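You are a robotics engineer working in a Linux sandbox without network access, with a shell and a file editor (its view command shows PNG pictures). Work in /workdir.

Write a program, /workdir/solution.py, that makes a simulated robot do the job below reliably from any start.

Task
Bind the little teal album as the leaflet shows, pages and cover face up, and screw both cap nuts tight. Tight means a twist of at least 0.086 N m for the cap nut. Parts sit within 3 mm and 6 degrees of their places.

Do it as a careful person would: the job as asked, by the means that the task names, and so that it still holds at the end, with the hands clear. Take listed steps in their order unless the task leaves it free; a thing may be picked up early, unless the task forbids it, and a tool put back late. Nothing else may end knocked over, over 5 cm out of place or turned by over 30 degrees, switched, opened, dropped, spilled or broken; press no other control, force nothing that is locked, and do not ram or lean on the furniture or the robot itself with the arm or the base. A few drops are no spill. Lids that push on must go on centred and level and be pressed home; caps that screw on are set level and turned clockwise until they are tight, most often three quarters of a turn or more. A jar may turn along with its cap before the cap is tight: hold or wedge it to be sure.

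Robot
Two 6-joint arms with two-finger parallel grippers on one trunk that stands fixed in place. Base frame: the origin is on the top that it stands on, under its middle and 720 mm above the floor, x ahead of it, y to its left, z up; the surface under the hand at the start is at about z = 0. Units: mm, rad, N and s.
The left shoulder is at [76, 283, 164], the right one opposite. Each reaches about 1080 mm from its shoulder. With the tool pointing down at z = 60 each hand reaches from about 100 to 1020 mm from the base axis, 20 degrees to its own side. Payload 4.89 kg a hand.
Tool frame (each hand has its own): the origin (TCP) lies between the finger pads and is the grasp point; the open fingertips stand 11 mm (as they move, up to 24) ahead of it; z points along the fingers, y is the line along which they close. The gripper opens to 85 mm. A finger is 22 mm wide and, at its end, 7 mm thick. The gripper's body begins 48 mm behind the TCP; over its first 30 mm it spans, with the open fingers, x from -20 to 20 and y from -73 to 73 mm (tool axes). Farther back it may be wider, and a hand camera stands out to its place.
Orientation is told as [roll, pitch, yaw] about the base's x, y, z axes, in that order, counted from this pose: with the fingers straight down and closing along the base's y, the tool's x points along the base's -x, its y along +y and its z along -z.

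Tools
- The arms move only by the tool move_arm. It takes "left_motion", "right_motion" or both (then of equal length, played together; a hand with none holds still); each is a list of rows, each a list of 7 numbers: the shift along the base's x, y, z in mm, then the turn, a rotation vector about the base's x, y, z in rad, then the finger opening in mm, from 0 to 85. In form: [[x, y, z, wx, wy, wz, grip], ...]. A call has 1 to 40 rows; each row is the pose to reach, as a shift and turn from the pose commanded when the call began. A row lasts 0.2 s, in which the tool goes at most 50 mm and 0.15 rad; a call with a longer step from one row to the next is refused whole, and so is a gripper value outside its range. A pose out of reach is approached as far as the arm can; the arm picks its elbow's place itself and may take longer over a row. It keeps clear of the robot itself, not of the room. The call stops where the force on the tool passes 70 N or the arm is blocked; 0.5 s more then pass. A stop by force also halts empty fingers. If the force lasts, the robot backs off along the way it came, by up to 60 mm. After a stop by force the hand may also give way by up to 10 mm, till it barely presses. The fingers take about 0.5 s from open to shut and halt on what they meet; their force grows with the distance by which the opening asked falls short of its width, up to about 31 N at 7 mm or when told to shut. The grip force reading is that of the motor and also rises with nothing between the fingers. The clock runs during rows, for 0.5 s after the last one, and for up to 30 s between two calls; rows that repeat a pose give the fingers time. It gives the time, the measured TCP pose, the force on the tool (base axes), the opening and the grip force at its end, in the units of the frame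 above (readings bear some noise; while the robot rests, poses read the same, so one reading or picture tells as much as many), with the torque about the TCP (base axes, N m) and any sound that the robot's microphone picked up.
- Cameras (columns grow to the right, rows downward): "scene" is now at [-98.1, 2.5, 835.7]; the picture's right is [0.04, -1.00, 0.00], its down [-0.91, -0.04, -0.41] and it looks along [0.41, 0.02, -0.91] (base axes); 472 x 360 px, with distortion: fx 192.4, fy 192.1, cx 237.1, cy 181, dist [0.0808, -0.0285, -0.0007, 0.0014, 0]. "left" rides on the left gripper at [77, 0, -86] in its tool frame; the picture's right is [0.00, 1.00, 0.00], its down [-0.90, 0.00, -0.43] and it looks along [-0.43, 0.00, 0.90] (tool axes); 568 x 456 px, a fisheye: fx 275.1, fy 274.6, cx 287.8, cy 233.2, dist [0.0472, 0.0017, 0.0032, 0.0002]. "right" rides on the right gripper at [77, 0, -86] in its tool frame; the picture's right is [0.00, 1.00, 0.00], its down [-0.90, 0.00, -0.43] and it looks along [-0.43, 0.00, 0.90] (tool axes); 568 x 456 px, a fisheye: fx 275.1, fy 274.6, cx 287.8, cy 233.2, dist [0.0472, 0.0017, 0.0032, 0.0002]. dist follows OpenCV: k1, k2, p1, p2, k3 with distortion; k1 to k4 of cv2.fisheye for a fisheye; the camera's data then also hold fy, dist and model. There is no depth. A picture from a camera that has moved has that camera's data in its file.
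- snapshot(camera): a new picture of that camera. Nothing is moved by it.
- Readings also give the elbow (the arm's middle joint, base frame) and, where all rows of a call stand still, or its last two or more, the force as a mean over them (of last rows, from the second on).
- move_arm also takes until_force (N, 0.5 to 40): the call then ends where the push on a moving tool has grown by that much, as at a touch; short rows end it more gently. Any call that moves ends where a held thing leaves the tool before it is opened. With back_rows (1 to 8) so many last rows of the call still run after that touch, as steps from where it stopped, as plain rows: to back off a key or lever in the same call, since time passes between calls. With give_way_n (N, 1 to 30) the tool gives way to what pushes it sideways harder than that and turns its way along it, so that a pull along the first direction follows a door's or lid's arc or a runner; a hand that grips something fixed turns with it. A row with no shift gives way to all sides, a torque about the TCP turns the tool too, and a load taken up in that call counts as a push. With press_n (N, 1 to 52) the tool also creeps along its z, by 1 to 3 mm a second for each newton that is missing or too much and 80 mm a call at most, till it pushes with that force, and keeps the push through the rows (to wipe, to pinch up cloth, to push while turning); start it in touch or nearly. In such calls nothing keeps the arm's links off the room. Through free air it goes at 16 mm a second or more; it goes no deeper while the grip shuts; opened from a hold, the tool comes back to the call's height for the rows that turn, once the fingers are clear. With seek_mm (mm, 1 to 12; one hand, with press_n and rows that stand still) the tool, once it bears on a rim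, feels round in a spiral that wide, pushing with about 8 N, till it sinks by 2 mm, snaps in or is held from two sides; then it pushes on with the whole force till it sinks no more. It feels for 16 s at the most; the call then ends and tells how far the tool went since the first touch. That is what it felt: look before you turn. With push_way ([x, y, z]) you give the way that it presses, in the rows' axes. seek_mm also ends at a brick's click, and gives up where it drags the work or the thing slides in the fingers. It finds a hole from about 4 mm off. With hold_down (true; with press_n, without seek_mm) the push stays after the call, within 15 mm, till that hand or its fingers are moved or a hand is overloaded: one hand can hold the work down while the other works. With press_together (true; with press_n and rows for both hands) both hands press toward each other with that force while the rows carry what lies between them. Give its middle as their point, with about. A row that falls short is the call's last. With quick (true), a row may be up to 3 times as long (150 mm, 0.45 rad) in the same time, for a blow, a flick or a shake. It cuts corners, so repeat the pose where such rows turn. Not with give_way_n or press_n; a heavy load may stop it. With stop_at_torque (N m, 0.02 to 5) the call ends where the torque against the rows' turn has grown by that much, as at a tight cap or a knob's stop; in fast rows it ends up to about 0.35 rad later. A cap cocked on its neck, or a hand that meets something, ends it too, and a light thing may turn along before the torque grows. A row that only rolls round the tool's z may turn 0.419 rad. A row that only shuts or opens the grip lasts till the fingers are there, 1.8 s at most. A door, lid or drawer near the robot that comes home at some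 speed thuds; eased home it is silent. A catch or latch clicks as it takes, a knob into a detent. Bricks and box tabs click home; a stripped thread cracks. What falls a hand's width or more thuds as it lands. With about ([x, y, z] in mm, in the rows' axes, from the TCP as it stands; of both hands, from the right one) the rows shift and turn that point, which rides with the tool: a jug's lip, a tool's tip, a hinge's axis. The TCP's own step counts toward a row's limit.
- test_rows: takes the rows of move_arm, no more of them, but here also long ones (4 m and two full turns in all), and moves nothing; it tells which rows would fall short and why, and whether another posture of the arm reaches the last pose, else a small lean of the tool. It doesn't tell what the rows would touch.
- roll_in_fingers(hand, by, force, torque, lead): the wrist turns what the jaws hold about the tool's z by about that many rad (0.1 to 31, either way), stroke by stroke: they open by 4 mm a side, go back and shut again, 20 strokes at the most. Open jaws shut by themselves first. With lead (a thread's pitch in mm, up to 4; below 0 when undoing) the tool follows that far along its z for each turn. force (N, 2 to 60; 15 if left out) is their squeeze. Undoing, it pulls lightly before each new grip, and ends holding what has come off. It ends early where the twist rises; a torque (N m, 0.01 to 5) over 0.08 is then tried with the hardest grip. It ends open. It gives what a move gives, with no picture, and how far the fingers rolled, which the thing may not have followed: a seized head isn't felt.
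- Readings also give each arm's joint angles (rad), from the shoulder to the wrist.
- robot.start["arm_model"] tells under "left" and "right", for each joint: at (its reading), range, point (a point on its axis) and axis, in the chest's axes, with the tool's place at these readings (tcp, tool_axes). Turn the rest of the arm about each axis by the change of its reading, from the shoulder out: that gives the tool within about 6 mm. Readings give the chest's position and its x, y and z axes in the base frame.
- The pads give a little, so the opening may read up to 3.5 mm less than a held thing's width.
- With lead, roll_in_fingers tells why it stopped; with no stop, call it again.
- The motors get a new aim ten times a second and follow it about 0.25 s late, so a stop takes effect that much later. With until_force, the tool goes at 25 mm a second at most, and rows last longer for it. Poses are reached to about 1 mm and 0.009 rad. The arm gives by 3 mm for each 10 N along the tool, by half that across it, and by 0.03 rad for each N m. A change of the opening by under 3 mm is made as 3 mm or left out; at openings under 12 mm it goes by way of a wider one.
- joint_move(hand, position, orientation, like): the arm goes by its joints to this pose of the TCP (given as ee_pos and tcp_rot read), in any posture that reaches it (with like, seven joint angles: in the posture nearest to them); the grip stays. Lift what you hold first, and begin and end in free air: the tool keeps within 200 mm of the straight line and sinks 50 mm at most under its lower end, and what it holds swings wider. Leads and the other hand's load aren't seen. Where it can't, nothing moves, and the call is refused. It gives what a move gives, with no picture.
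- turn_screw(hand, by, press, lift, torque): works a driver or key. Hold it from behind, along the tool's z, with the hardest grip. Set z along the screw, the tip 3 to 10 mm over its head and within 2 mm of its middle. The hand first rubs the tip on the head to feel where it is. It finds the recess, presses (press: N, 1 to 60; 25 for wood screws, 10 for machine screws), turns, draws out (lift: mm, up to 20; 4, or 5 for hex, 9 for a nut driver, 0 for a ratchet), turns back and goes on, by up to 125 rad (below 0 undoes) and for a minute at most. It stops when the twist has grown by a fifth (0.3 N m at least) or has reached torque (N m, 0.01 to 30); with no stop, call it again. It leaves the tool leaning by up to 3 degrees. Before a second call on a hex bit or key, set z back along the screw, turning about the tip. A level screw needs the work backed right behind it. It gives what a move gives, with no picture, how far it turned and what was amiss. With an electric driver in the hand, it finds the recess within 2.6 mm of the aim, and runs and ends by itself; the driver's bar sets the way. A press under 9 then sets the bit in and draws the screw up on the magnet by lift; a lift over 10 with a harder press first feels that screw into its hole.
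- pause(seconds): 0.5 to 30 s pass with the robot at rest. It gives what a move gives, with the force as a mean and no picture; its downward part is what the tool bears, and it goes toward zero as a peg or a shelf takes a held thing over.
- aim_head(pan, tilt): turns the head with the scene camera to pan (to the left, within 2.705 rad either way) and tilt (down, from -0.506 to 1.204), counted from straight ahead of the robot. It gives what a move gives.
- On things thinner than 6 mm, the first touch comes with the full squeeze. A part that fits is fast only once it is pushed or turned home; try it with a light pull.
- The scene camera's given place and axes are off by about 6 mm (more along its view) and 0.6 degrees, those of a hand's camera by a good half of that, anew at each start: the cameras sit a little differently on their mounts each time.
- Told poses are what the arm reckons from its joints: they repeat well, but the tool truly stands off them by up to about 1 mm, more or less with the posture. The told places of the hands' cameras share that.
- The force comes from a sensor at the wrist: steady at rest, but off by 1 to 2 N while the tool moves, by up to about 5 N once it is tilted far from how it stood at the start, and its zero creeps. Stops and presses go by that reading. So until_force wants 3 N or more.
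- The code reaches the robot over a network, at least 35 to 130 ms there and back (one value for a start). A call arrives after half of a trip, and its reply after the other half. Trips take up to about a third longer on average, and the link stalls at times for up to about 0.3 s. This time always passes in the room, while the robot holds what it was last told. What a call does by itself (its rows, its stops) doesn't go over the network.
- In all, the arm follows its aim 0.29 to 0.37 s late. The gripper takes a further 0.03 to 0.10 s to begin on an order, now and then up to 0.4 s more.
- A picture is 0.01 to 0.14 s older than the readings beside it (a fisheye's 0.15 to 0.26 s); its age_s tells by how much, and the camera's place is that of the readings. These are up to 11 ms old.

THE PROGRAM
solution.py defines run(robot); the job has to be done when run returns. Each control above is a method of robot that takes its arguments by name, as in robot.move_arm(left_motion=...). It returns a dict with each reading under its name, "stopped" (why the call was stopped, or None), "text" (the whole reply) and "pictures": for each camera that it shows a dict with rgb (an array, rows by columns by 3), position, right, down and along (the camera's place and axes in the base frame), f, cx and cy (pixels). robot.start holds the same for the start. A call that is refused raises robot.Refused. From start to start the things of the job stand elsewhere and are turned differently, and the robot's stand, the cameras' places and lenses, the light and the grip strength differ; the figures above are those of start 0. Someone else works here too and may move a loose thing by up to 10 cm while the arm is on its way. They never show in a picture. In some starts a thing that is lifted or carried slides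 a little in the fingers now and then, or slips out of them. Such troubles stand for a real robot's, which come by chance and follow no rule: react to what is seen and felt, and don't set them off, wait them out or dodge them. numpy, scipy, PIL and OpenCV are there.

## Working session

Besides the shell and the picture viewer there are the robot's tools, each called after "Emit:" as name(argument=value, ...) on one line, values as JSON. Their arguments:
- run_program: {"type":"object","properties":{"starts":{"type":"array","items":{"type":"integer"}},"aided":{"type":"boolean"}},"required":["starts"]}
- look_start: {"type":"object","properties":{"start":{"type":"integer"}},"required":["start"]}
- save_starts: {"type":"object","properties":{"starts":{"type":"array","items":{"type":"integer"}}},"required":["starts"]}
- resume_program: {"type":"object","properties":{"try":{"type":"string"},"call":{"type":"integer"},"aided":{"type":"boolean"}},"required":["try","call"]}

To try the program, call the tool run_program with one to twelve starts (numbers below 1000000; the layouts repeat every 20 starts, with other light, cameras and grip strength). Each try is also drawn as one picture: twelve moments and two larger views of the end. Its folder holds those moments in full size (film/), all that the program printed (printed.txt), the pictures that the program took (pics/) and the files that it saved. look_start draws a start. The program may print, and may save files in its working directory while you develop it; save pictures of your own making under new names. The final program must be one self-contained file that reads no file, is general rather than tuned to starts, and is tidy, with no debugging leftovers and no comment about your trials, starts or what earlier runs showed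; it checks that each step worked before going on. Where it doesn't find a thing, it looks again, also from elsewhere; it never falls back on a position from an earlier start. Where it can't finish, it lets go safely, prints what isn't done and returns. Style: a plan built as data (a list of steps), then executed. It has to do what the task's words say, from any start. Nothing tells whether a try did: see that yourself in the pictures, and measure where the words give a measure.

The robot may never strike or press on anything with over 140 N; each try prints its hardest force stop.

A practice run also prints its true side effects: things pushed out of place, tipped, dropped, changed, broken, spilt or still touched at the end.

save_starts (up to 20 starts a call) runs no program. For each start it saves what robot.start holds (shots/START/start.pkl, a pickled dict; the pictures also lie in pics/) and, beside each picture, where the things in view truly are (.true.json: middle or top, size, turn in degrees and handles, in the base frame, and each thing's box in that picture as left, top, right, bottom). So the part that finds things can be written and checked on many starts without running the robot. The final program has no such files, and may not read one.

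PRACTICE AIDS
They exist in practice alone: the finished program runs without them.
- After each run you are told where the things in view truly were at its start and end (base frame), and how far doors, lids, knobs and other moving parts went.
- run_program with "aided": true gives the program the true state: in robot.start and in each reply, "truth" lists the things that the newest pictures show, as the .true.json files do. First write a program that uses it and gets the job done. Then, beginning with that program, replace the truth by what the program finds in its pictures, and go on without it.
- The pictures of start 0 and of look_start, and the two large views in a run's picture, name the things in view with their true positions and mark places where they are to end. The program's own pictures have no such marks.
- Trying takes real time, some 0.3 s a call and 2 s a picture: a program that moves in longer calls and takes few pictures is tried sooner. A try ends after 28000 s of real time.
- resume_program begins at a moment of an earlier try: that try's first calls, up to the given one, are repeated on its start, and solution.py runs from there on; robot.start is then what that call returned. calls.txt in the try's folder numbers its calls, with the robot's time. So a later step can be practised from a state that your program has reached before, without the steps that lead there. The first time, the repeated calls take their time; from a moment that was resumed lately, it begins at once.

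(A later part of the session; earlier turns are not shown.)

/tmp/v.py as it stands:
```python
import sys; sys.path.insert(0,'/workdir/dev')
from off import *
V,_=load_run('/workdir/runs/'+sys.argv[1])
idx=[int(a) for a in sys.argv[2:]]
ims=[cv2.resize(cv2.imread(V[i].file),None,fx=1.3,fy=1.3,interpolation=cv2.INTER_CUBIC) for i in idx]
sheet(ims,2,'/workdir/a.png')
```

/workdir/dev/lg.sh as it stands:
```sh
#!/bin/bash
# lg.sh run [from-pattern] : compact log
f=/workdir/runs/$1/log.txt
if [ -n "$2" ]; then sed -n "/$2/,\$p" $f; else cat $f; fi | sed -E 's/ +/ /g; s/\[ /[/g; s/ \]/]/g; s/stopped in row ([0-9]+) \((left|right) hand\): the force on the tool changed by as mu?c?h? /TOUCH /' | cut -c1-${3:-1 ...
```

Emit:
run_program(starts=[20,21,22,23,24,25,26,27,28,29], aided=true)

```text
start 20: the program ran to its end; ended at 1714 s after 1016 calls; force stops 0; side effects: none; picture: runs/051_start20/film.png
truly, at the start (base frame, mm): yellow album page middle [367.0, -147.0, 18.0], turned -105.0 degrees; spacer strip middle [183.0, 208.0, 8.0], turned -17.0 degrees; pink album page middle [277.0, 348.0, 15.0], turned -122.0 degrees; spacer strip middle [264.0, -298.0, 21.0], turned 171.0 degrees; cream album page middle [339.0, 183.0, 15.0], turned 139.0 degrees; front cover middle [240.0, -345.0, 18.0], turned -88.0 degrees; cap nut middle [398.0, -250.0, 12.0], turned 81.0 degrees; cap nut middle [252.0, -133.0, 12.0], turned -104.0 degrees; iron heat dial middle [770.0, 95.0, 238.0], turned to 0.0 degrees (shut 0.0, open 270.0); iron middle [770.0, 110.0, 235.0], turned -90.0 degrees; album leaflet middle [520.0, -15.0, 133.0], turned -90.0 degrees; quilt square middle [768.0, -332.0, 160.0], its own corners [[923.0, -160.0, 160.0], [619.0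, -178.0, 163.0], [624.0, -484.0, 161.0], [927.0, -468.0, 167.0]], 100% lying open; ironing board middle [770.0, -300.0, -281.0], turned -90.0 degrees; album project board middle [290.0, -15.0, 8.0], turned -90.0 degrees
truly, at the end (base frame, mm): yellow album page middle [249.0, -17.0, 12.0], turned -89.0 degrees; pink album page middle [249.0, -16.0, 17.0], turned -90.0 degrees; spacer strip middle [269.0, -16.0, 18.0], turned -90.0 degrees; cream album page middle [339.0, 182.0, 15.0], turned 139.0 degrees; front cover middle [240.0, -345.0, 18.0], turned -88.0 degrees; cap nut middle [398.0, -250.0, 12.0], turned 81.0 degrees; cap nut middle [252.0, -133.0, 12.0], turned -104.0 degrees; quilt square middle [768.0, -332.0, 160.0], its own corners [[923.0, -160.0, 160.0], [619.0, -178.0, 163.0], [624.0, -484.0, 161.0], [927.0, -468.0, 167.0]], 100% lying open
truly, parts that move: iron heat dial turns from 0 (shut) to 270 (open) degrees: 0 at the start, 0 to 0 on the way, 0 at the end
Setback: the yellow page is no longer where it was
Setback: dropped on purpose
Setback: dropped on purpose
Setback: the spacer strip had to be pushed clear first
Setback: the spacer strip had to be pushed clear first
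Setback: the fingers did not take hold of the spacer strip
Setback: the spacer strip had to be pushed clear first
Setback: the spacer strip slipped out of the fingers
Setback: the right hand was stopped: stopped in row 4 (right hand): the held thing left the tool; the commanded pose is now the measured one
Setback: the spacer strip had to be pushed clear first
Setback: the right hand was stopped: stopped in row 7 (right hand): the held thing left the tool; the commanded pose is now the measured one
Setback: dropped on purpose
Setback: the spacer strip had to be pushed clear first
Setback: the fingers did not take hold of the spacer strip
Setback: the spacer strip is no longer where it was
Setback: the fingers did not take hold of the spacer strip
Setback: dropped on purpose
Setback: the spacer strip had to be pushed clear first
Setback: the fingers did not take hold of the spacer strip
Setback: the spacer strip had to be pushed clear first
Setback: the fingers did not take hold of the spacer strip
Setback: the fingers did not take hold of the spacer strip
Setback: the fingers did not take hold of the spacer strip
Setback: the spacer strip had to be pushed clear first
The album is bound.

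start 21: the program ran to its end; ended at 958 s after 589 calls; force stops 0; side effects: none; picture: runs/051_start21/film.png
truly, at the start (base frame, mm): yellow album page middle [369.0, -243.0, 15.0], turned 133.0 degrees; spacer strip middle [319.0, 64.0, 8.0], turned -39.0 degrees; pink album page middle [424.0, 289.0, 14.0], turned 167.0 degrees; spacer strip middle [216.0, -206.0, 7.0], turned -61.0 degrees; cream album page middle [359.0, 152.0, 15.0], turned 136.0 degrees; front cover middle [290.0, -395.0, 18.0], turned -88.0 degrees; cap nut middle [209.0, -158.0, 6.0], turned -73.0 degrees; cap nut middle [346.0, -441.0, 12.0], turned 152.0 degrees; album leaflet middle [570.0, -65.0, 133.0], turned -90.0 degrees; quilt square middle [818.0, -382.0, 160.0], its own corners [[973.0, -210.0, 160.0], [669.0, -228.0, 163.0], [674.0, -534.0, 161.0], [977.0, -518.0, 167.0]], 100% lying open; ironing board middle [820.0, -350.0, -281.0], turned -90.0 degrees; iron heat dial middle [820.0, 45.0, 238.0], turned to 0.0 degrees (shut 0.0, open 270.0); iron middle [820.0, 60.0, 235.0], turned -90.0 degrees; album project board middle [340.0, -65.0, 8.0], turned -90.0 degrees; back cover middle [300.0, -65.0, 20.0], turned -90.0 degrees
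truly, at the end (base frame, mm): yellow album page middle [299.0, -66.0, 12.0], turned -90.0 degrees; pink album page middle [301.0, -66.0, 17.0], turned -90.0 degrees; spacer strip middle [319.0, -65.0, 18.0], turned -90.0 degrees; cream album page middle [359.0, 151.0, 15.0], turned 136.0 degrees; front cover middle [290.0, -395.0, 18.0], turned -88.0 degrees; cap nut middle [209.0, -158.0, 6.0], turned -73.0 degrees; cap nut middle [346.0, -441.0, 12.0], turned 152.0 degrees; album leaflet middle [570.0, -65.0, 133.0], turned -90.0 degrees
truly, parts that move: iron heat dial turns from 0 (shut) to 270 (open) degrees: 0 at the start, 0 to 0 on the way, 0 at the end
Setback: dropped on purpose
Setback: the spacer strip sits askew in the fingers
Setback: dropped on purpose
Setback: the fingers did not take hold of the spacer strip
Setback: the fingers did not take hold of the spacer strip
Setback: the spacer strip had to be pushed clear first
Setback: the spacer strip sits askew in the fingers
Setback: the spacer strip had to be pushed clear first
Setback: dropped on purpose
Setback: the spacer strip had to be pushed clear first
Setback: the spacer strip sits askew in the fingers
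Setback: dropped on purpose
Setback: the spacer strip had to be pushed clear first
The album is bound.

start 22: the program ran to its end; ended at 931 s after 557 calls; force stops 0; side effects: none; picture: runs/051_start22/film.png
truly, at the start (base frame, mm): yellow album page middle [407.0, -160.0, 16.0], turned -93.0 degrees; spacer strip middle [311.0, 63.0, 16.0], turned -167.0 degrees; pink album page middle [362.0, 199.0, 15.0], turned -162.0 degrees; spacer strip middle [246.0, -288.0, 8.0], turned 155.0 degrees; cream album page middle [402.0, 4.0, 13.0], turned -108.0 degrees; front cover middle [290.0, -395.0, 18.0], turned -88.0 degrees; cap nut middle [241.0, -101.0, 12.0], turned 18.0 degrees; cap nut middle [236.0, 8.0, 12.0], turned -162.0 degrees; quilt square middle [818.0, -382.0, 160.0], its own corners [[973.0, -210.0, 160.0], [669.0, -227.0, 163.0], [674.0, -534.0, 161.0], [977.0, -518.0, 167.0]], 100% lying open; ironing board middle [820.0, -350.0, -281.0], turned -90.0 degrees; album leaflet middle [570.0, -65.0, 133.0], turned -90.0 degrees; iron heat dial middle [820.0, 45.0, 238.0], turned to 0.0 degrees (shut 0.0, open 270.0); iron middle [820.0, 60.0, 235.0], turned -90.0 degrees; album project board middle [340.0, -65.0, 8.0], turned -90.0 degrees; back cover middle [300.0, -65.0, 20.0], turned -90.0 degrees
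truly, at the end (base frame, mm): yellow album page middle [300.0, -65.0, 12.0], turned -90.0 degrees; pink album page middle [300.0, -65.0, 17.0], turned -90.0 degrees; spacer strip middle [320.0, -64.0, 18.0], turned -90.0 degrees; cream album page middle [402.0, 4.0, 13.0], turned -108.0 degrees; front cover middle [290.0, -395.0, 18.0], turned -88.0 degrees; cap nut middle [241.0, -101.0, 12.0], turned 18.0 degrees; cap nut middle [236.0, 8.0, 12.0], turned -162.0 degrees; album leaflet middle [570.0, -65.0, 133.0], turned -90.0 degrees
truly, parts that move: iron heat dial turns from 0 (shut) to 270 (open) degrees: 0 at the start, 0 to 0 on the way, 0 at the end
Setback: dropped on purpose
Setback: the fingers did not take hold of the spacer strip
Setback: the spacer strip had to be taken off the album first
Setback: dropped on purpose
Setback: the spacer strip had to be pushed clear first
Setback: the spacer strip had to be pushed clear first
Setback: dropped on purpose
Setback: the spacer strip had to be pushed clear first
Setback: the spacer strip had to be pushed clear first
Setback: the spacer strip sits askew in the fingers
Setback: dropped on purpose
Setback: the spacer strip had to be pushed clear first
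The album is bound.

start 23: the program ran to its end; ended at 981 s after 536 calls; force stops 0; side effects: none; picture: runs/051_start23/film.png
truly, at the start (base frame, mm): yellow album page middle [351.0, -259.0, 9.0], turned 59.0 degrees; spacer strip middle [300.0, 29.0, 8.0], turned -174.0 degrees; pink album page middle [364.0, 369.0, 11.0], turned 160.0 degrees; spacer strip middle [415.0, -354.0, 15.0], turned -175.0 degrees; cream album page middle [349.0, 100.0, 13.0], turned 145.0 degrees; front cover middle [290.0, -395.0, 18.0], turned -88.0 degrees; cap nut middle [224.0, -14.0, 12.0], turned -30.0 degrees; cap nut middle [455.0, -451.0, 12.0], turned 162.0 degrees; album leaflet middle [570.0, -65.0, 133.0], turned -90.0 degrees; iron heat dial middle [820.0, 45.0, 238.0], turned to 0.0 degrees (shut 0.0, open 270.0); quilt square middle [818.0, -382.0, 160.0], its own corners [[973.0, -210.0, 160.0], [669.0, -228.0, 163.0], [674.0, -534.0, 161.0], [977.0, -518.0, 167.0]], 100% lying open; album project board middle [340.0, -65.0, 8.0], turned -90.0 degrees; iron middle [820.0, 60.0, 235.0], turned -90.0 degrees; back cover middle [300.0, -65.0, 20.0], turned -90.0 degrees; ironing board middle [820.0, -350.0, -281.0], turned -90.0 degrees
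truly, at the end (base frame, mm): yellow album page middle [301.0, -67.0, 12.0], turned -90.0 degrees; pink album page middle [300.0, -67.0, 17.0], turned -91.0 degrees; spacer strip middle [320.0, -67.0, 18.0], turned -90.0 degrees; cream album page middle [349.0, 99.0, 13.0], turned 145.0 degrees; front cover middle [290.0, -396.0, 18.0], turned -88.0 degrees; cap nut middle [224.0, -15.0, 12.0], turned -30.0 degrees; cap nut middle [455.0, -452.0, 12.0], turned 162.0 degrees; album leaflet middle [570.0, -65.0, 133.0], turned -90.0 degrees
truly, parts that move: iron heat dial turns from 0 (shut) to 270 (open) degrees: 0 at the start, 0 to 0 on the way, 0 at the end
Setback: dropped on purpose
Setback: dropped on purpose
Setback: the spacer strip had to be pushed clear first
Setback: the spacer strip had to be pushed clear first
Setback: the spacer strip had to be taken off the album first
Setback: the spacer strip had to be pushed clear first
Setback: dropped on purpose
Setback: the spacer strip had to be pushed clear first
Setback: the spacer strip had to be pushed clear first
Setback: dropped on purpose
Setback: the spacer strip had to be pushed clear first
The album is bound.

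start 24: the program ran to its end; ended at 731 s after 443 calls; force stops 0; side effects: none; picture: runs/051_start24/film.png
truly, at the start (base frame, mm): yellow album page middle [340.0, -224.0, 14.0], turned 118.0 degrees; spacer strip middle [214.0, -25.0, 6.0], turned 73.0 degrees; pink album page middle [356.0, 285.0, 15.0], turned 41.0 degrees; spacer strip middle [285.0, -262.0, 8.0], turned 107.0 degrees; cream album page middle [350.0, 115.0, 13.0], turned 71.0 degrees; front cover middle [290.0, -395.0, 18.0], turned -88.0 degrees; cap nut middle [248.0, -237.0, 12.0], turned -42.0 degrees; cap nut middle [222.0, -163.0, 12.0], turned 87.0 degrees; quilt square middle [818.0, -382.0, 160.0], its own corners [[973.0, -210.0, 160.0], [669.0, -228.0, 163.0], [674.0, -534.0, 161.0], [977.0, -518.0, 167.0]], 100% lying open; iron heat dial middle [820.0, 45.0, 238.0], turned to 0.0 degrees (shut 0.0, open 270.0); album leaflet middle [570.0, -65.0, 133.0], turned -90.0 degrees; iron middle [820.0, 60.0, 235.0], turned -90.0 degrees; ironing board middle [820.0, -350.0, -281.0], turned -90.0 degrees; album project board middle [340.0, -65.0, 8.0], turned -90.0 degrees
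truly, at the end (base frame, mm): yellow album page middle [300.0, -65.0, 12.0], turned -89.0 degrees; spacer strip middle [320.0, -65.0, 18.0], turned 90.0 degrees; pink album page middle [300.0, -65.0, 17.0], turned -89.0 degrees; cream album page middle [350.0, 115.0, 13.0], turned 71.0 degrees; front cover middle [290.0, -395.0, 18.0], turned -88.0 degrees; cap nut middle [248.0, -237.0, 12.0], turned -42.0 degrees; cap nut middle [222.0, -163.0, 12.0], turned 87.0 degrees; album leaflet middle [570.0, -65.0, 133.0], turned -90.0 degrees
truly, parts that move: iron heat dial turns from 0 (shut) to 270 (open) degrees: 0 at the start, 0 to 0 on the way, 0 at the end
Setback: the spacer strip has moved
Setback: dropped on purpose
Setback: dropped on purpose
Setback: the spacer strip had to be pushed clear first
Setback: the fingers did not take hold of the spacer strip
Setback: the spacer strip had to be pushed clear first
Setback: the fingers did not take hold of the spacer strip
Setback: the spacer strip sits askew in the fingers
Setback: dropped on purpose
The album is bound.

start 25: the program ran to its end; ended at 1890 s after 1066 calls; force stops 0; side effects: none; picture: runs/051_start25/film.png
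truly, at the start (base frame, mm): yellow album page middle [409.0, -210.0, 16.0], turned -80.0 degrees; spacer strip middle [224.0, 64.0, 8.0], turned -27.0 degrees; pink album page middle [339.0, 293.0, 15.0], turned 71.0 degrees; spacer strip middle [310.0, -310.0, 17.0], turned 66.0 degrees; cream album page middle [350.0, 133.0, 14.0], turned 58.0 degrees; front cover middle [290.0, -395.0, 18.0], turned -88.0 degrees; cap nut middle [318.0, -251.0, 12.0], turned 58.0 degrees; cap nut middle [428.0, -379.0, 12.0], turned -35.0 degrees; album leaflet middle [570.0, -65.0, 133.0], turned -90.0 degrees; iron heat dial middle [820.0, 45.0, 238.0], turned to 0.0 degrees (shut 0.0, open 270.0); iron middle [820.0, 60.0, 235.0], turned -90.0 degrees; quilt square middle [818.0, -382.0, 160.0], its own corners [[973.0, -210.0, 160.0], [669.0, -227.0, 163.0], [674.0, -534.0, 161.0], [977.0, -518.0, 167.0]], 100% lying open; ironing board middle [820.0, -350.0, -281.0], turned -90.0 degrees; album project board middle [340.0, -65.0, 8.0], turned -90.0 degrees; back cover middle [300.0, -65.0, 20.0], turned -90.0 degrees
truly, at the end (base frame, mm): yellow album page middle [300.0, -66.0, 11.0], turned -90.0 degrees; pink album page middle [300.0, -66.0, 18.0], turned -90.0 degrees; spacer strip middle [315.0, -77.0, 12.0], turned 94.0 degrees; cream album page middle [350.0, 133.0, 14.0], turned 58.0 degrees; front cover middle [290.0, -395.0, 18.0], turned -87.0 degrees; cap nut middle [318.0, -251.0, 12.0], turned 58.0 degrees; cap nut middle [428.0, -379.0, 12.0], turned -35.0 degrees; album leaflet middle [570.0, -65.0, 133.0], turned -90.0 degrees
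truly, parts that move: iron heat dial turns from 0 (shut) to 270 (open) degrees: 0 at the start, 0 to 0 on the way, 0 at the end
Setback: dropped on purpose
Setback: dropped on purpose
Setback: the fingers did not take hold of the spacer strip
Setback: the spacer strip is no longer where it was
Setback: the spacer strip had to be pushed clear first
Setback: the fingers did not take hold of the spacer strip
Setback: the spacer strip had to be pushed clear first
Setback: the spacer strip had to be pushed clear first
Setback: dropped on purpose
Setback: the spacer strip had to be pushed clear first
Setback: the spacer strip sits askew in the fingers
Setback: dropped on purpose
Setback: the spacer strip had to be pushed clear first
Setback: the fingers did not take hold of the spacer strip
Setback: the spacer strip is no longer where it was
Setback: no spacer strip is to be seen
Setback: no spacer strip is to be seen
Setback: no spacer strip is to be seen
Setback: no spacer strip is to be seen
Setback: no spacer strip is to be seen
Setback: no spacer strip is to be seen
Setback: no spacer strip is to be seen
Setback: no spacer strip is to be seen
Stopped: no spacer strip is to be seen. Not done: thread the spacer strip onto the posts

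start 26: the program ran to its end; ended at 1351 s after 764 calls; force stops 0; side effects: none; picture: runs/051_start26/film.png
truly, at the start (base frame, mm): yellow album page middle [395.0, -235.0, 19.0], turned -92.0 degrees; spacer strip middle [404.0, 357.0, 13.0], turned -97.0 degrees; pink album page middle [464.0, 214.0, 11.0], turned -178.0 degrees; spacer strip middle [270.0, -235.0, 8.0], turned 163.0 degrees; cream album page middle [375.0, 98.0, 17.0], turned 101.0 degrees; front cover middle [290.0, -395.0, 18.0], turned -88.0 degrees; cap nut middle [291.0, 115.0, 12.0], turned 30.0 degrees; cap nut middle [395.0, -371.0, 12.0], turned -81.0 degrees; album leaflet middle [570.0, -65.0, 133.0], turned -90.0 degrees; iron heat dial middle [820.0, 45.0, 238.0], turned to 0.0 degrees (shut 0.0, open 270.0); iron middle [820.0, 60.0, 235.0], turned -90.0 degrees; album project board middle [340.0, -65.0, 8.0], turned -90.0 degrees; back cover middle [300.0, -65.0, 20.0], turned -90.0 degrees; quilt square middle [818.0, -382.0, 160.0], its own corners [[973.0, -210.0, 160.0], [669.0, -228.0, 163.0], [674.0, -534.0, 161.0], [977.0, -518.0, 167.0]], 100% lying open; ironing board middle [820.0, -350.0, -281.0], turned -90.0 degrees
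truly, at the end (base frame, mm): yellow album page middle [300.0, -66.0, 12.0], turned -90.0 degrees; pink album page middle [300.0, -66.0, 17.0], turned -90.0 degrees; spacer strip middle [320.0, -66.0, 18.0], turned -90.0 degrees; cream album page middle [310.0, 234.0, 7.0], turned -90.0 degrees; front cover middle [290.0, -395.0, 18.0], turned -88.0 degrees; cap nut middle [291.0, 115.0, 12.0], turned 30.0 degrees; cap nut middle [395.0, -371.0, 12.0], turned -81.0 degrees; album leaflet middle [570.0, -65.0, 133.0], turned -90.0 degrees
truly, parts that move: iron heat dial turns from 0 (shut) to 270 (open) degrees: 0 at the start, 0 to 0 on the way, 0 at the end
Setback: dropped on purpose
Setback: dropped on purpose
Setback: the spacer strip is no longer where it was
Setback: the fingers did not take hold of the spacer strip
Setback: the spacer strip had to be pushed clear first
Setback: the fingers did not take hold of the spacer strip
Setback: the spacer strip had to be pushed clear first
Setback: dropped on purpose
Setback: the spacer strip had to be pushed clear first
Setback: the spacer strip had to be pushed clear first
Setback: the spacer strip had to be pushed clear first
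Setback: dropped on purpose
Setback: the spacer strip had to be pushed clear first
The album is bound.

start 27: the program ran to its end; ended at 680 s after 397 calls; force stops 0; side effects: none; picture: runs/051_start27/film.png
truly, at the start (base frame, mm): yellow album page middle [372.0, -252.0, 18.0], turned 48.0 degrees; spacer strip middle [218.0, 126.0, 7.0], turned 26.0 degrees; pink album page middle [451.0, 314.0, 12.0], turned 2.0 degrees; spacer strip middle [430.0, -382.0, 8.0], turned 107.0 degrees; cream album page middle [384.0, 134.0, 13.0], turned 175.0 degrees; front cover middle [290.0, -395.0, 18.0], turned -88.0 degrees; cap nut middle [224.0, 46.0, 12.0], turned 38.0 degrees; cap nut middle [211.0, -224.0, 6.0], turned -56.0 degrees; album leaflet middle [570.0, -65.0, 133.0], turned -90.0 degrees; iron heat dial middle [820.0, 45.0, 238.0], turned to 0.0 degrees (shut 0.0, open 270.0); iron middle [820.0, 60.0, 235.0], turned -90.0 degrees; album project board middle [340.0, -65.0, 8.0], turned -90.0 degrees; back cover middle [300.0, -65.0, 20.0], turned -90.0 degrees; quilt square middle [818.0, -382.0, 160.0], its own corners [[973.0, -210.0, 160.0], [669.0, -228.0, 163.0], [674.0, -534.0, 161.0], [977.0, -518.0, 167.0]], 100% lying open; ironing board middle [820.0, -350.0, -281.0], turned -90.0 degrees
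truly, at the end (base frame, mm): yellow album page middle [300.0, -65.0, 12.0], turned -90.0 degrees; pink album page middle [300.0, -65.0, 17.0], turned -90.0 degrees; spacer strip middle [320.0, -66.0, 18.0], turned -90.0 degrees; cream album page middle [384.0, 133.0, 13.0], turned 175.0 degrees; front cover middle [290.0, -395.0, 18.0], turned -88.0 degrees; cap nut middle [224.0, 46.0, 12.0], turned 38.0 degrees; cap nut middle [211.0, -224.0, 6.0], turned -56.0 degrees; album leaflet middle [570.0, -65.0, 133.0], turned -90.0 degrees
truly, parts that move: iron heat dial turns from 0 (shut) to 270 (open) degrees: 0 at the start, 0 to 0 on the way, 0 at the end
Setback: dropped on purpose
Setback: the fingers did not take hold of the spacer strip
Setback: dropped on purpose
Setback: the spacer strip had to be pushed clear first
Setback: the fingers did not take hold of the spacer strip
Setback: the spacer strip had to be pushed clear first
Setback: dropped on purpose
Setback: the spacer strip had to be pushed clear first
The album is bound.

start 28: the program ran to its end; ended at 1773 s after 1065 calls; force stops 0; side effects: none; picture: runs/051_start28/film.png
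truly, at the start (base frame, mm): yellow album page middle [350.0, -283.0, 16.0], turned 132.0 degrees; spacer strip middle [314.0, 141.0, 8.0], turned 95.0 degrees; pink album page middle [446.0, 335.0, 13.0], turned -31.0 degrees; spacer strip middle [318.0, -472.0, 18.0], turned 82.0 degrees; cream album page middle [395.0, 105.0, 17.0], turned -91.0 degrees; front cover middle [290.0, -395.0, 18.0], turned -88.0 degrees; cap nut middle [469.0, -310.0, 9.0], turned 80.0 degrees; cap nut middle [419.0, -378.0, 12.0], turned 61.0 degrees; quilt square middle [818.0, -382.0, 160.0], its own corners [[973.0, -210.0, 160.0], [669.0, -228.0, 163.0], [674.0, -534.0, 161.0], [977.0, -518.0, 167.0]], 100% lying open; ironing board middle [820.0, -350.0, -281.0], turned -90.0 degrees; iron heat dial middle [820.0, 45.0, 238.0], turned to 0.0 degrees (shut 0.0, open 270.0); album leaflet middle [570.0, -65.0, 133.0], turned -90.0 degrees; iron middle [820.0, 60.0, 235.0], turned -90.0 degrees
truly, at the end (base frame, mm): yellow album page middle [299.0, -67.0, 12.0], turned -90.0 degrees; pink album page middle [300.0, -68.0, 17.0], turned -90.0 degrees; spacer strip middle [316.0, -67.0, 30.0], turned 90.0 degrees; cream album page middle [395.0, 104.0, 17.0], turned -91.0 degrees; front cover middle [290.0, -396.0, 18.0], turned -87.0 degrees; cap nut middle [469.0, -310.0, 9.0], turned 81.0 degrees; cap nut middle [419.0, -379.0, 12.0], turned 62.0 degrees; album leaflet middle [570.0, -65.0, 133.0], turned -90.0 degrees
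truly, parts that move: iron heat dial turns from 0 (shut) to 270 (open) degrees: 0 at the start, 0 to 0 on the way, 0 at the end
Setback: dropped on purpose
Setback: the fingers did not take hold of the spacer strip
Setback: the spacer strip had to be taken off the album first
Setback: dropped on purpose
Setback: dropped on purpose
Setback: the spacer strip had to be pushed clear first
Setback: the spacer strip sits askew in the fingers
Setback: dropped on purpose
Setback: the spacer strip is not clearly seen
Setback: the spacer strip is no longer where it was
Setback: no spacer strip is to be seen
Setback: no spacer strip is to be seen
Setback: no spacer strip is to be seen
Setback: no spacer strip is to be seen
Setback: no spacer strip is to be seen
Setback: no spacer strip is to be seen
Setback: the spacer strip is no longer where it was
Setback: the spacer strip is no longer where it was
Setback: no spacer strip is to be seen
Setback: no spacer strip is to be seen
Stopped: no spacer strip is to be seen. Not done: thread the spacer strip onto the posts

start 29: the program ran to its end; ended at 871 s after 532 calls; force stops 0; side effects: none; picture: runs/051_start29/film.png
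truly, at the start (base frame, mm): yellow album page middle [386.0, -163.0, 15.0], turned -9.0 degrees; spacer strip middle [439.0, 363.0, 12.0], turned -66.0 degrees; pink album page middle [229.0, 201.0, 9.0], turned 107.0 degrees; spacer strip middle [266.0, -99.0, 8.0], turned 146.0 degrees; cream album page middle [395.0, 205.0, 17.0], turned -91.0 degrees; front cover middle [290.0, -295.0, 18.0], turned -88.0 degrees; cap nut middle [238.0, -114.0, 12.0], turned -167.0 degrees; cap nut middle [230.0, 25.0, 12.0], turned -139.0 degrees; iron heat dial middle [820.0, 145.0, 238.0], turned to 0.0 degrees (shut 0.0, open 270.0); album leaflet middle [570.0, 35.0, 133.0], turned -90.0 degrees; iron middle [820.0, 160.0, 235.0], turned -90.0 degrees; quilt square middle [818.0, -282.0, 160.0], its own corners [[973.0, -110.0, 160.0], [669.0, -128.0, 163.0], [674.0, -434.0, 161.0], [977.0, -418.0, 167.0]], 100% lying open; ironing board middle [820.0, -250.0, -281.0], turned -90.0 degrees; album project board middle [340.0, 35.0, 8.0], turned -90.0 degrees; back cover middle [300.0, 35.0, 20.0], turned -90.0 degrees
truly, at the end (base frame, mm): yellow album page middle [301.0, 35.0, 12.0], turned -90.0 degrees; spacer strip middle [321.0, 35.0, 18.0], turned 90.0 degrees; pink album page middle [302.0, 35.0, 17.0], turned -90.0 degrees; cream album page middle [395.0, 205.0, 17.0], turned -91.0 degrees; front cover middle [290.0, -295.0, 18.0], turned -88.0 degrees; cap nut middle [238.0, -114.0, 12.0], turned -167.0 degrees; cap nut middle [230.0, 25.0, 12.0], turned -139.0 degrees
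truly, parts that move: iron heat dial turns from 0 (shut) to 270 (open) degrees: 0 at the start, 0 to 0 on the way, 0 at the end
Setback: dropped on purpose
Setback: dropped on purpose
Setback: the spacer strip sits askew in the fingers
Setback: the spacer strip had to be pushed clear first
Setback: dropped on purpose
Setback: the fingers did not take hold of the spacer strip
Setback: dropped on purpose
Setback: the spacer strip had to be pushed clear first
Setback: the spacer strip sits askew in the fingers
The album is bound.
```

```bash
cd /workdir; dev/lg.sh 051_start28 | grep -v "shifted cap\|board watch\|<cp\|shifted cream\|shifted front" | awk '/FALL/{n++} n>=4' | head -40; echo; dev/lg.sh 051_start25 | grep -v "shifted cap\|board watch\|<cp\|shifted cream\|shifted front" | awk '/FALL/{n++} n>=4' | head -50
```

```text
[108] FALL [-0.43 -2.27 27.2] hd 0.00 lean [0. 0.]
[110] in hand [-0.63 0.05 -22.45] hd -0.11 lean [0.1 -9.4] 0.85 was [0.03 0.1 -22.87] hd -0.11 lean [0.1 -9.2] opening 14.0
[110] MISHAP dropped on purpose
[113] on posts? [320.12 -67.31 17.08] hd -89.78 lean [0.6 -0.3] 0.11 rise [-1.33 -2.11]
[113] TRUE spacer strip [([316.0, -67.0, 30.0], 90.0, 100), ([319.0, -67.0, 13.0], 90.0, 180)] seat [319.42 -67.02 18.8] reject
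[114] found spacer strip [320.98 -67.84 16.52] hd -90.04 lean [-0.9 -34.] 0.71
[116] inspect spacer strip [321. -67.08 13.8] hd -90.01 lean [-4.3 -31.6] 0.27 
[116] MISHAP the spacer strip is not clearly seen
[134] found spacer strip [322.09 -67.69 15.35] hd -89.66 lean [1.8 35.2] 0.65
[135] gone spacer strip [322.09 -67.69 15.35] hd -89.66 lean [1.8 35.2] 0.27
[135] MISHAP the spacer strip is no longer where it was
[156] MISHAP no spacer strip is to be seen
[177] MISHAP no spacer strip is to be seen
[198] MISHAP no spacer strip is to be seen
[219] MISHAP no spacer strip is to be seen
[240] MISHAP no spacer strip is to be seen
[261] MISHAP no spacer strip is to be seen
[265] found spacer strip [456.54 -241.99 22.6] hd 101.44 lean [22. -32.3] 0.49
[266] gone spacer strip [456.54 -241.99 22.6] hd 101.44 lean [22. -32.3] 0.26
[266] MISHAP the spacer strip is no longer where it was
[284] found spacer strip [322.16 -67.97 17.12] hd -89.80 lean [0. 35.7] 0.59
[285] gone spacer strip [322.16 -67.97 17.12] hd -89.80 lean [0. 35.7] 0.05
[285] MISHAP the spacer strip is no longer where it was
[306] MISHAP no spacer strip is to be seen
[327] MISHAP no spacer strip is to be seen

[126] FALL [1.38 -2.98 24.45] hd 0.00 lean [0. 0.]
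[128] in hand [-0.81 0.01 -21.92] hd -179.91 lean [-0. -9.5] 0.88 was [-0.75 0.02 -22.21] hd -179.91 lean [0. -9.5] opening 14.0
[128] MISHAP dropped on purpose
[131] on posts? [307.82 -66.27 21.85] hd -89.03 lean [-0. 16.8] 0.91 rise [2.85 2.45]
[131] TRUE spacer strip [([308.0, -66.0, 20.0], 91.0, 15), ([320.0, -65.0, 13.0], -90.0, 180)] seat [320.17 -65.32 19.2] reject
[132] found spacer strip [307.62 -66.25 22.03] hd -88.92 lean [0.4 13.5] 0.97
[134] shifted spacer strip [307.62 -66.25 22.03] hd -88.92 lean [0.4 13.5] to [307.72 -64.49 25.89] hd -89.11 lean [1.2 19.9] 0.99
[134] inspect spacer strip [307.63 -66.13 22.36] hd -89.13 lean [-0.1 11.6] 0.94 
[134] push spacer strip [297.46 13.73 43.44] hd 90.87 lean [0. -0.] by [0.8 -52.99 -0.]
[134] feel None [297.49 13.54 48.1] hd 90.79 lean [-0.1 0.2] [0.5, -0.8, 0.8]
[134] feel None [297.69 13.94 40.9] hd 90.79 lean [-0.1 0.1] [-0.3, -0.6, 0.8]
[134] feel TOUCH [298.19 1.94 43.4] hd 90.79 lean [0.2 0.1] [-0.1, -0.7, 0.4]
[135] found spacer strip [310.06 -77.79 21.74] hd -89.68 lean [0.3 5.4] 0.97
[135] MISHAP the spacer strip had to be pushed clear first
[138] album right pink page [299.75 -66.76 16.2] hd -89.76 lean [0. -0.] [0.0, 0.05]
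[140] inspect spacer strip [310.37 -77.82 22.01] hd -89.83 lean [0.3 5.7] 0.92 
[140] grasp [310.21 -74.07 44.51] hd -89.83 lean [-8.9 -0.] open 22.0 grounded True cost 1.46
[141] last look [310.55 -77.71 21.75] hd -89.76 lean [-0. 9.3] 0.92
[141] feel None [311.09 -73.06 48.9] hd -89.59 lean [-9.2 1.7] [-0.3, -0.5, 0.9]
[141] feel TOUCH [311.19 -73.86 43.8] hd -89.59 lean [-9.1 1.8] [-0.1, 0.0, 1.9]
[141] gripped opening 8.4 force 0.3 [-1.4, 0.0, 7.2] short -0.62
[141] MISHAP the fingers did not take hold of the spacer strip
[144] album right pink page [300.31 -67.18 16.2] hd -89.64 lean [0. -0.] [0.7, 0.08]
[144] posts [-0.14 -1.73 0.43 -1.73] [0.1 -0.09 0.08 -1.46] [0.77, 0.71]
[145] gone spacer strip [310.44 -77.77 21.97] hd -89.76 lean [0.1 7.5] 0.0
[145] MISHAP the spacer strip is no longer where it was
[166] MISHAP no spacer strip is to be seen
[187] MISHAP no spacer strip is to be seen
[208] MISHAP no spacer strip is to be seen
[229] MISHAP no spacer strip is to be seen
[250] MISHAP no spacer strip is to be seen
[271] MISHAP no spacer strip is to be seen
[292] MISHAP no spacer strip is to be seen
[313] MISHAP no spacer strip is to be seen
```

```bash
cd /workdir; python3 /tmp/v.py 051_start25 139 140 142 143 && cp a.png b.png; python3 /tmp/v.py 051_start28 111 112 114 115
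```

```text
(no output)
```

View /workdir/b.png

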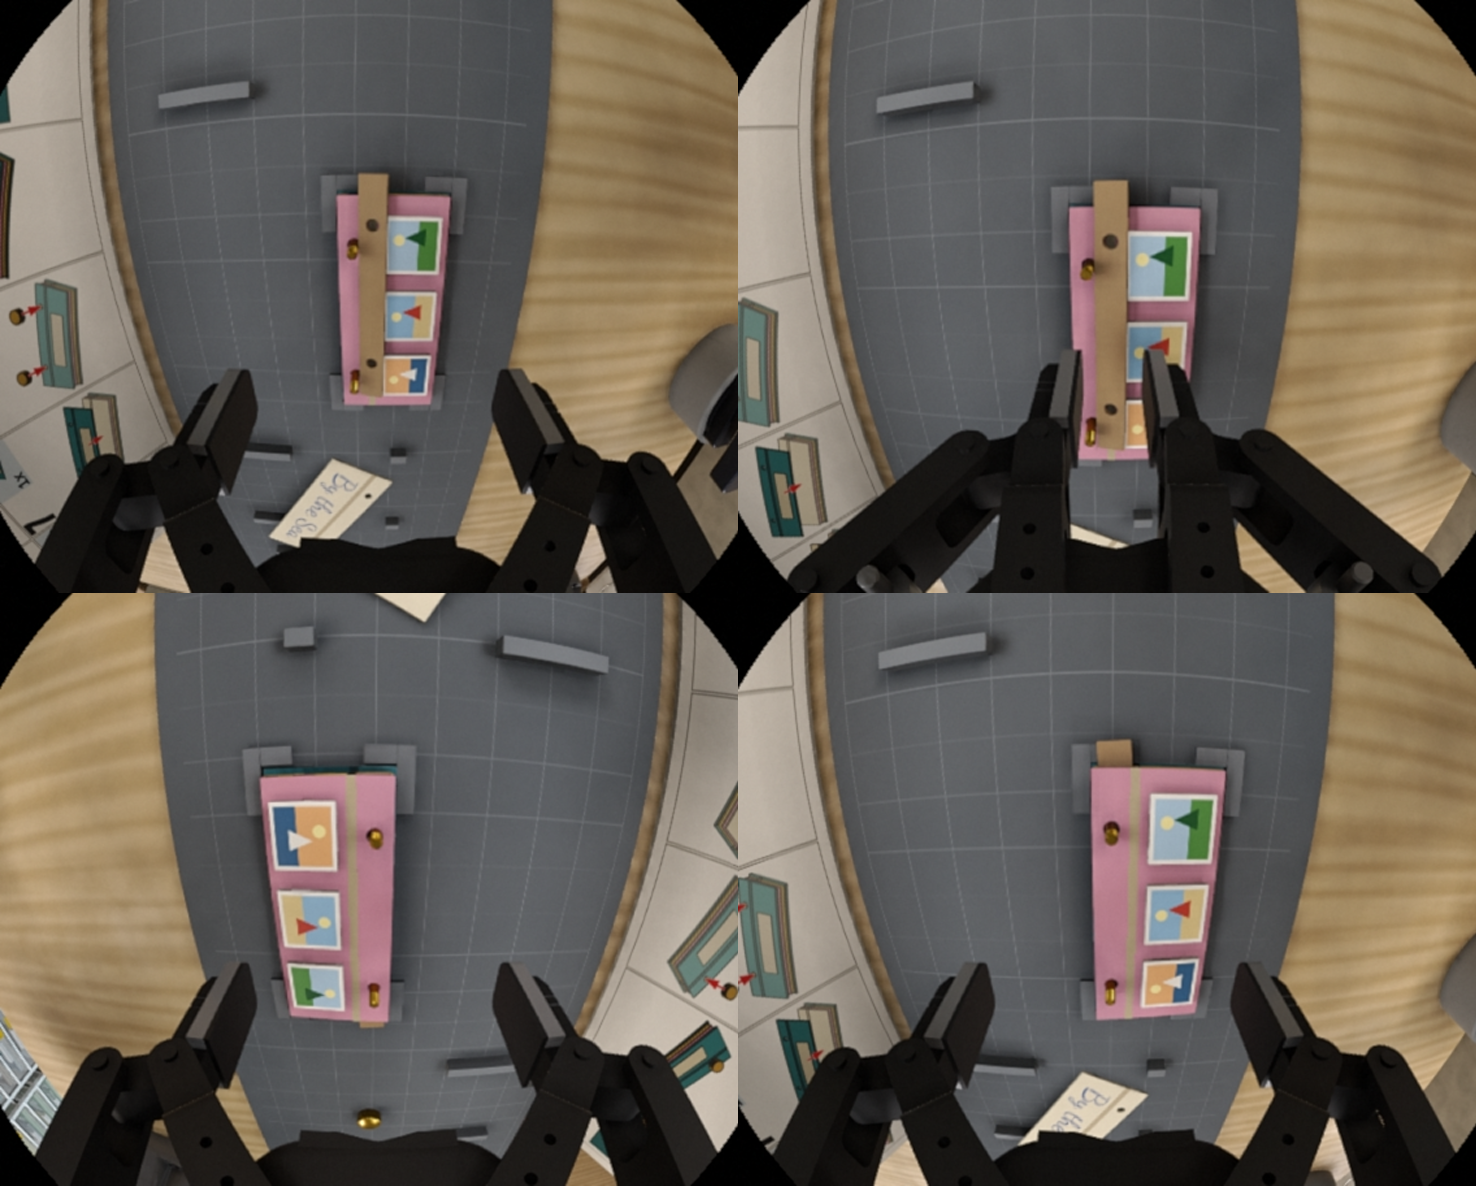

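View /workdir/a.png

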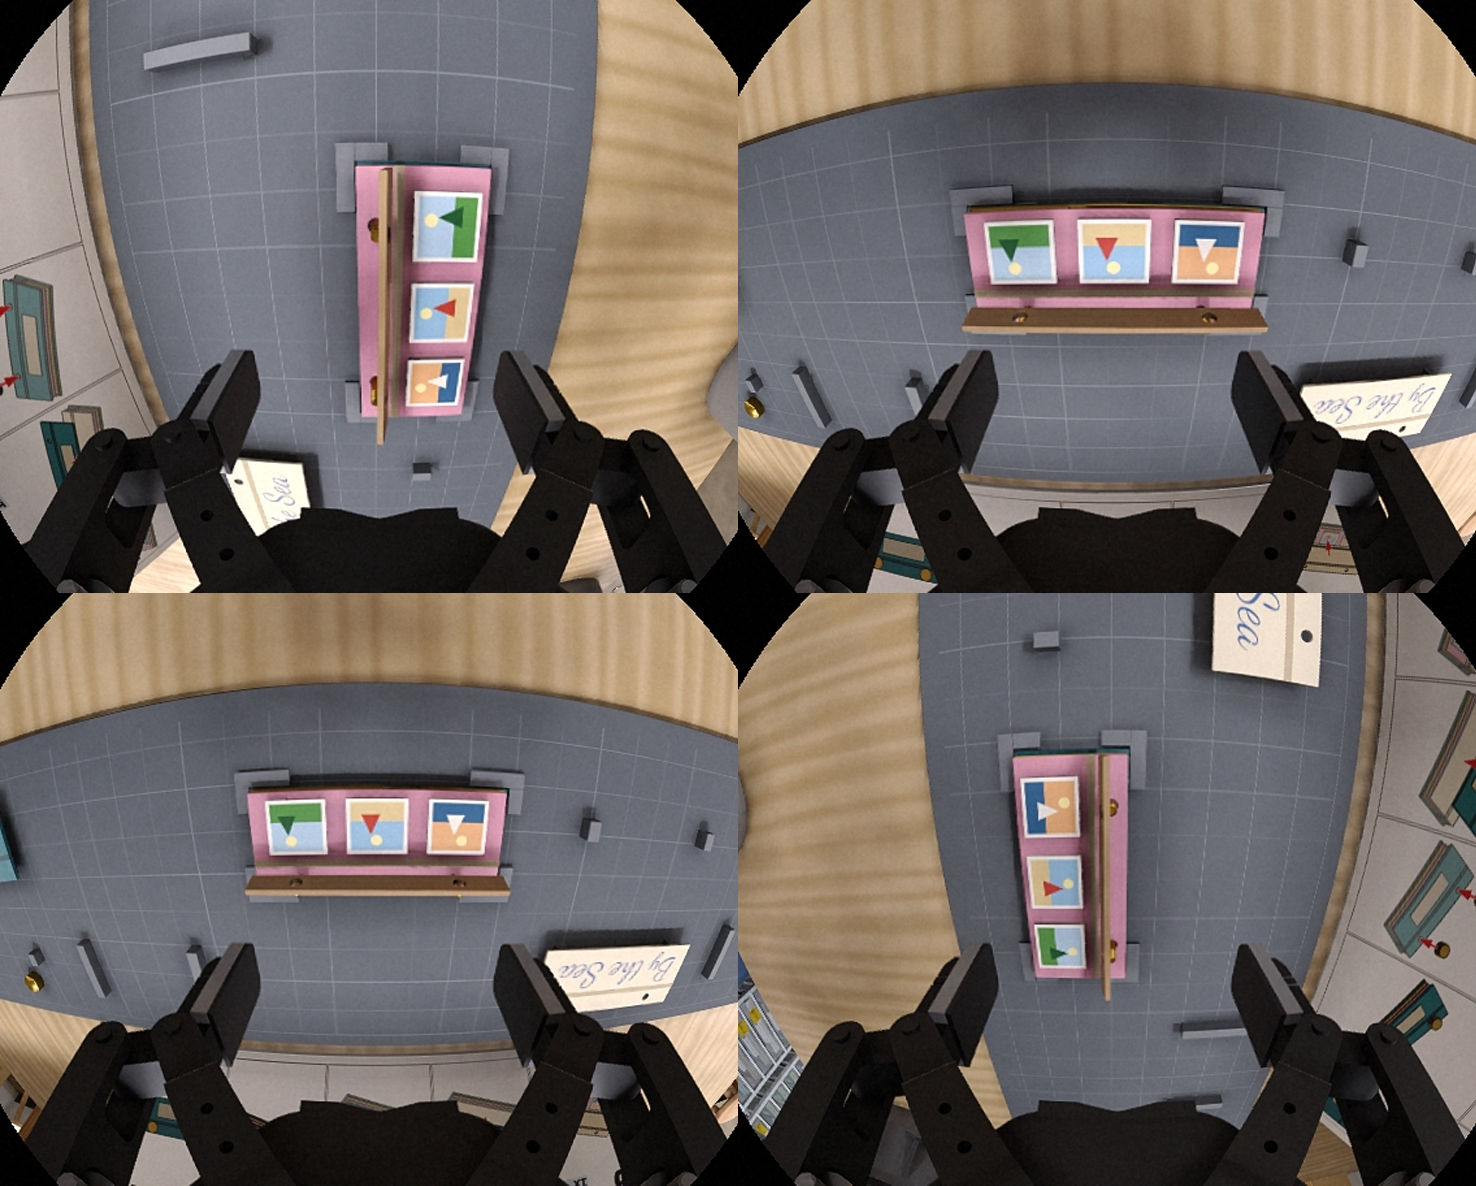

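```bash
cd /workdir; for r in runs/051_*; do n=$(basename $r); dev/lg.sh $n | awk -v n=${n#051_} '/\] inspect/{i=$0} /\] grasp /{g=$0} /\] gripped/{p=$0} /did not take hold/{print n, substr(i,index(i,"[",2)); print "     ",g; print "     ",p}' | sed 's/inspect spacer strip//; s/gripped opening//' | cut -c1-125; done
```

```text
awk: cmd. line:1: /\] inspect/{i=$0} /\] grasp /{g=$0} /\] gripped/{p=$0} /did not take hold/{print n, substr(i,index(i,"[",2)); print "     ",g; print "     ",p}
awk: cmd. line:1:                                                                                                            ^ 3 is invalid as number of arguments for index
awk: cmd. line:1: /\] inspect/{i=$0} /\] grasp /{g=$0} /\] gripped/{p=$0} /did not take hold/{print n, substr(i,index(i,"[",2)); print "     ",g; print "     ",p}
awk: cmd. line:1:                                                                                                            ^ 3 is invalid as number of arguments for index
awk: cmd. line:1: /\] inspect/{i=$0} /\] grasp /{g=$0} /\] gripped/{p=$0} /did not take hold/{print n, substr(i,index(i,"[",2)); print "     ",g; print "     ",p}
awk: cmd. line:1:                                                                                                            ^ 3 is invalid as number of arguments for index
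awk: cmd. line:1: /\] inspect/{i=$0} /\] grasp /{g=$0} /\] gripped/{p=$0} /did not take hold/{print n, substr(i,index(i,"[",2)); print "     ",g; print "     ",p}
awk: cmd. line:1:                                                                                                            ^ 3 is invalid as number of arguments for index
awk: cmd. line:1: /\] inspect/{i=$0} /\] grasp /{g=$0} /\] gripped/{p=$0} /did not take hold/{print n, substr(i,index(i,"[",2)); print "     ",g; print "     ",p}
awk: cmd. line:1:                                                                                                            ^ 3 is invalid as number of arguments for index
awk: cmd. line:1: /\] inspect/{i=$0} /\] grasp /{g=$0} /\] gripped/{p=$0} /did not take hold/{print n, substr(i,index(i,"[",2)); print "     ",g; print "     ",p}
awk: cmd. line:1:                                                                                                            ^ 3 is invalid as number of arguments for index
awk: cmd. line:1: /\] inspect/{i=$0} /\] grasp /{g=$0} /\] gripped/{p=$0} /did not take hold/{print n, substr(i,index(i,"[",2)); print "     ",g; print "     ",p}
awk: cmd. line:1:                                                                                                            ^ 3 is invalid as number of arguments for index
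awk: cmd. line:1: /\] inspect/{i=$0} /\] grasp /{g=$0} /\] gripped/{p=$0} /did not take hold/{print n, substr(i,index(i,"[",2)); print "     ",g; print "     ",p}
awk: cmd. line:1:                                                                                                            ^ 3 is invalid as number of arguments for index
awk: cmd. line:1: /\] inspect/{i=$0} /\] grasp /{g=$0} /\] gripped/{p=$0} /did not take hold/{print n, substr(i,index(i,"[",2)); print "     ",g; print "     ",p}
awk: cmd. line:1:                                                                                                            ^ 3 is invalid as number of arguments for index
awk: cmd. line:1: /\] inspect/{i=$0} /\] grasp /{g=$0} /\] gripped/{p=$0} /did not take hold/{print n, substr(i,index(i,"[",2)); print "     ",g; print "     ",p}
awk: cmd. line:1:                                                                                                            ^ 3 is invalid as number of arguments for index
```

```bash
cd /workdir; for r in runs/051_*; do n=$(basename $r); dev/lg.sh $n | awk -v n=${n#051_} '/\] inspect/{i=$0} /\] grasp /{g=$0} /\] gripped/{p=$0} /did not take hold/{print n, i; print "     ",g, "|", p}' | sed 's/inspect spacer strip//; s/gripped opening//; s/force.*short/sh/' | cut -c1-135; done
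```

```text
start20 [61]  [286.52 -23.54 13.08] hd -90.59 lean [0.2 1.9] 0.9 
      [61] grasp [286.57 -92.53 36.14] hd 88.42 lean [27.7 1.5] open 22.0 grounded False cost 3.02 | [62]  8.4 sh 0.15
start20 [205]  [286.11 4.52 11.63] hd 90.48 lean [1.9 -4.1] 0.97 
      [205] grasp [285.13 72.62 37.08] hd 89.85 lean [-25.7 -1.3] open 22.0 grounded False cost 3.16 | [206]  8.0 sh -0.23
start20 [213]  [296.7 5.49 11.36] hd -75.26 lean [0. 5.2] 0.99 
      [213] grasp [303.91 -13.86 34.06] hd 103.92 lean [8.9 7.5] open 22.0 grounded False cost 1.49 | [214]  9.1 sh 0.78
start20 [235]  [285.88 4.9 11.78] hd 90.32 lean [2. -4.7] 0.99 
      [235] grasp [284.28 73.06 37.64] hd 88.75 lean [-25.5 -3.] open 22.0 grounded False cost 3.12 | [236]  9.1 sh 0.39
start20 [247]  [293.13 4.22 11.22] hd 83.22 lean [0.2 6.1] 0.99 
      [247] grasp [300.27 42.95 34.49] hd 84.19 lean [-8.9 7.1] open 18.5 grounded False cost 2.53 | [248]  8.0 sh 0.32
start20 [253]  [287.6 5.91 11.7] hd 92.05 lean [1.9 -0.9] 0.99 
      [253] grasp [284.73 74.31 37.92] hd 91.53 lean [-25.6 -1.8] open 22.0 grounded False cost 3.3 | [254]  8.7 sh -0.04
start20 [259]  [287.17 5.65 11.72] hd 89.86 lean [1.6 -0.7] 0.98 
      [259] grasp [287.06 73.81 36.87] hd 89.52 lean [-25.9 -0.6] open 22.0 grounded False cost 3.05 | [260]  5.1 sh 0.32
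start21 [52]  [365.3 -65.88 9.2] hd -89.41 lean [0. 0.] 0.96 
      [52] grasp [365.98 -131.47 33.19] hd -89.41 lean [20.6 0.2] open 22.0 grounded False cost 3.17 | [53]  9.7 sh 0.51
start21 [58]  [342.23 -54.35 12.5] hd -88.40 lean [-0.2 12.5] 1.0 
      [58] grasp [345.53 11.2 35.76] hd -83.75 lean [-21. 11.4] open 22.0 grounded True cost 3.15 | [59]  7.3 sh -0.07
start22 [37]  [332.38 -60.42 14.54] hd -89.86 lean [-0.2 20.7] 0.99 
      [37] grasp [340.88 -64.45 36.96] hd -93.13 lean [9.2 20.6] open 22.0 grounded False cost 1.77 | [38]  10.1 sh 0.36
start24 [90]  [341.51 -80.19 11.37] hd -88.03 lean [0. 11.] 1.0 
      [90] grasp [346.75 -149.33 34.38] hd -91.77 lean [27.7 7.6] open 22.0 grounded False cost 4.08 | [91]  8.0 sh -0.46
start24 [102]  [342.2 -85.54 8.5] hd -85.85 lean [0. 0.] 0.99 
      [102] grasp [347.19 -154.35 31.96] hd 94.15 lean [27.4 2.] open 22.0 grounded True cost 3.45 | [103]  9.6 sh 0.15
start25 [50]  [358.25 -66.11 12.16] hd -91.26 lean [0.2 13.7] 1.0 
      [50] grasp [361.53 -70.01 34.44] hd -92.69 lean [9.2 8.6] open 22.0 grounded False cost 1.18 | [51]  9.2 sh 0.24
start25 [64]  [363.74 -56.97 9.] hd 89.45 lean [-0. -0.] 0.98 
      [64] grasp [364.4 12.3 32.99] hd -90.55 lean [-27.5 0.3] open 22.0 grounded False cost 3.3 | [65]  9.9 sh 0.16
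start25 [140]  [310.37 -77.82 22.01] hd -89.83 lean [0.3 5.7] 0.92 
      [140] grasp [310.21 -74.07 44.51] hd -89.83 lean [-8.9 -0.] open 22.0 grounded True cost 1.46 | [141]  8.4 sh -0.62
start26 [82]  [340.21 -58.21 14.34] hd 87.72 lean [-0.1 10.3] 0.94 
      [82] grasp [344.91 -46.09 37.59] hd 89.37 lean [-9.3 10.5] open 22.0 grounded False cost 1.83 | [83]  8.8 sh 0.16
start26 [114]  [344.43 -76.36 10.81] hd 88.09 lean [-0.2 7.3] 0.93 
      [114] grasp [345.17 -145.42 35.04] hd -95.70 lean [27.3 5.8] open 22.0 grounded False cost 3.19 | [115]  8.0 sh 0.18
start27 [38]  [321.33 -66.22 20.47] hd -90.00 lean [-3.1 5.7] 0.56 
      [38] grasp [323.58 -61.11 42.66] hd -89.06 lean [-12.3 5.7] open 22.0 grounded True cost 0.75 | [39]  8.7 sh -2.77
start27 [73]  [341.51 -53.85 11.74] hd -90.05 lean [-0.2 14.1] 1.0 
      [73] grasp [347.68 16.05 35.68] hd -82.79 lean [-28. 13.1] open 18.5 grounded True cost 5.07 | [74]  8.1 sh -0.14
start28 [41]  [329.91 -61.01 14.] hd 90.06 lean [-0.1 18.8] 0.99 
      [41] grasp [337.54 -65.05 36.48] hd -92.91 lean [9.2 18.6] open 22.0 grounded False cost 1.58 | [42]  9.2 sh 0.51
start29 [112]  [296.23 34.41 23.69] hd 90.44 lean [0.3 -5.9] 0.89 
      [112] grasp [293.88 38.21 46.37] hd 89.50 lean [-8.9 -5.9] open 22.0 grounded True cost 0.96 | [113]  8.5 sh -0.37
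```

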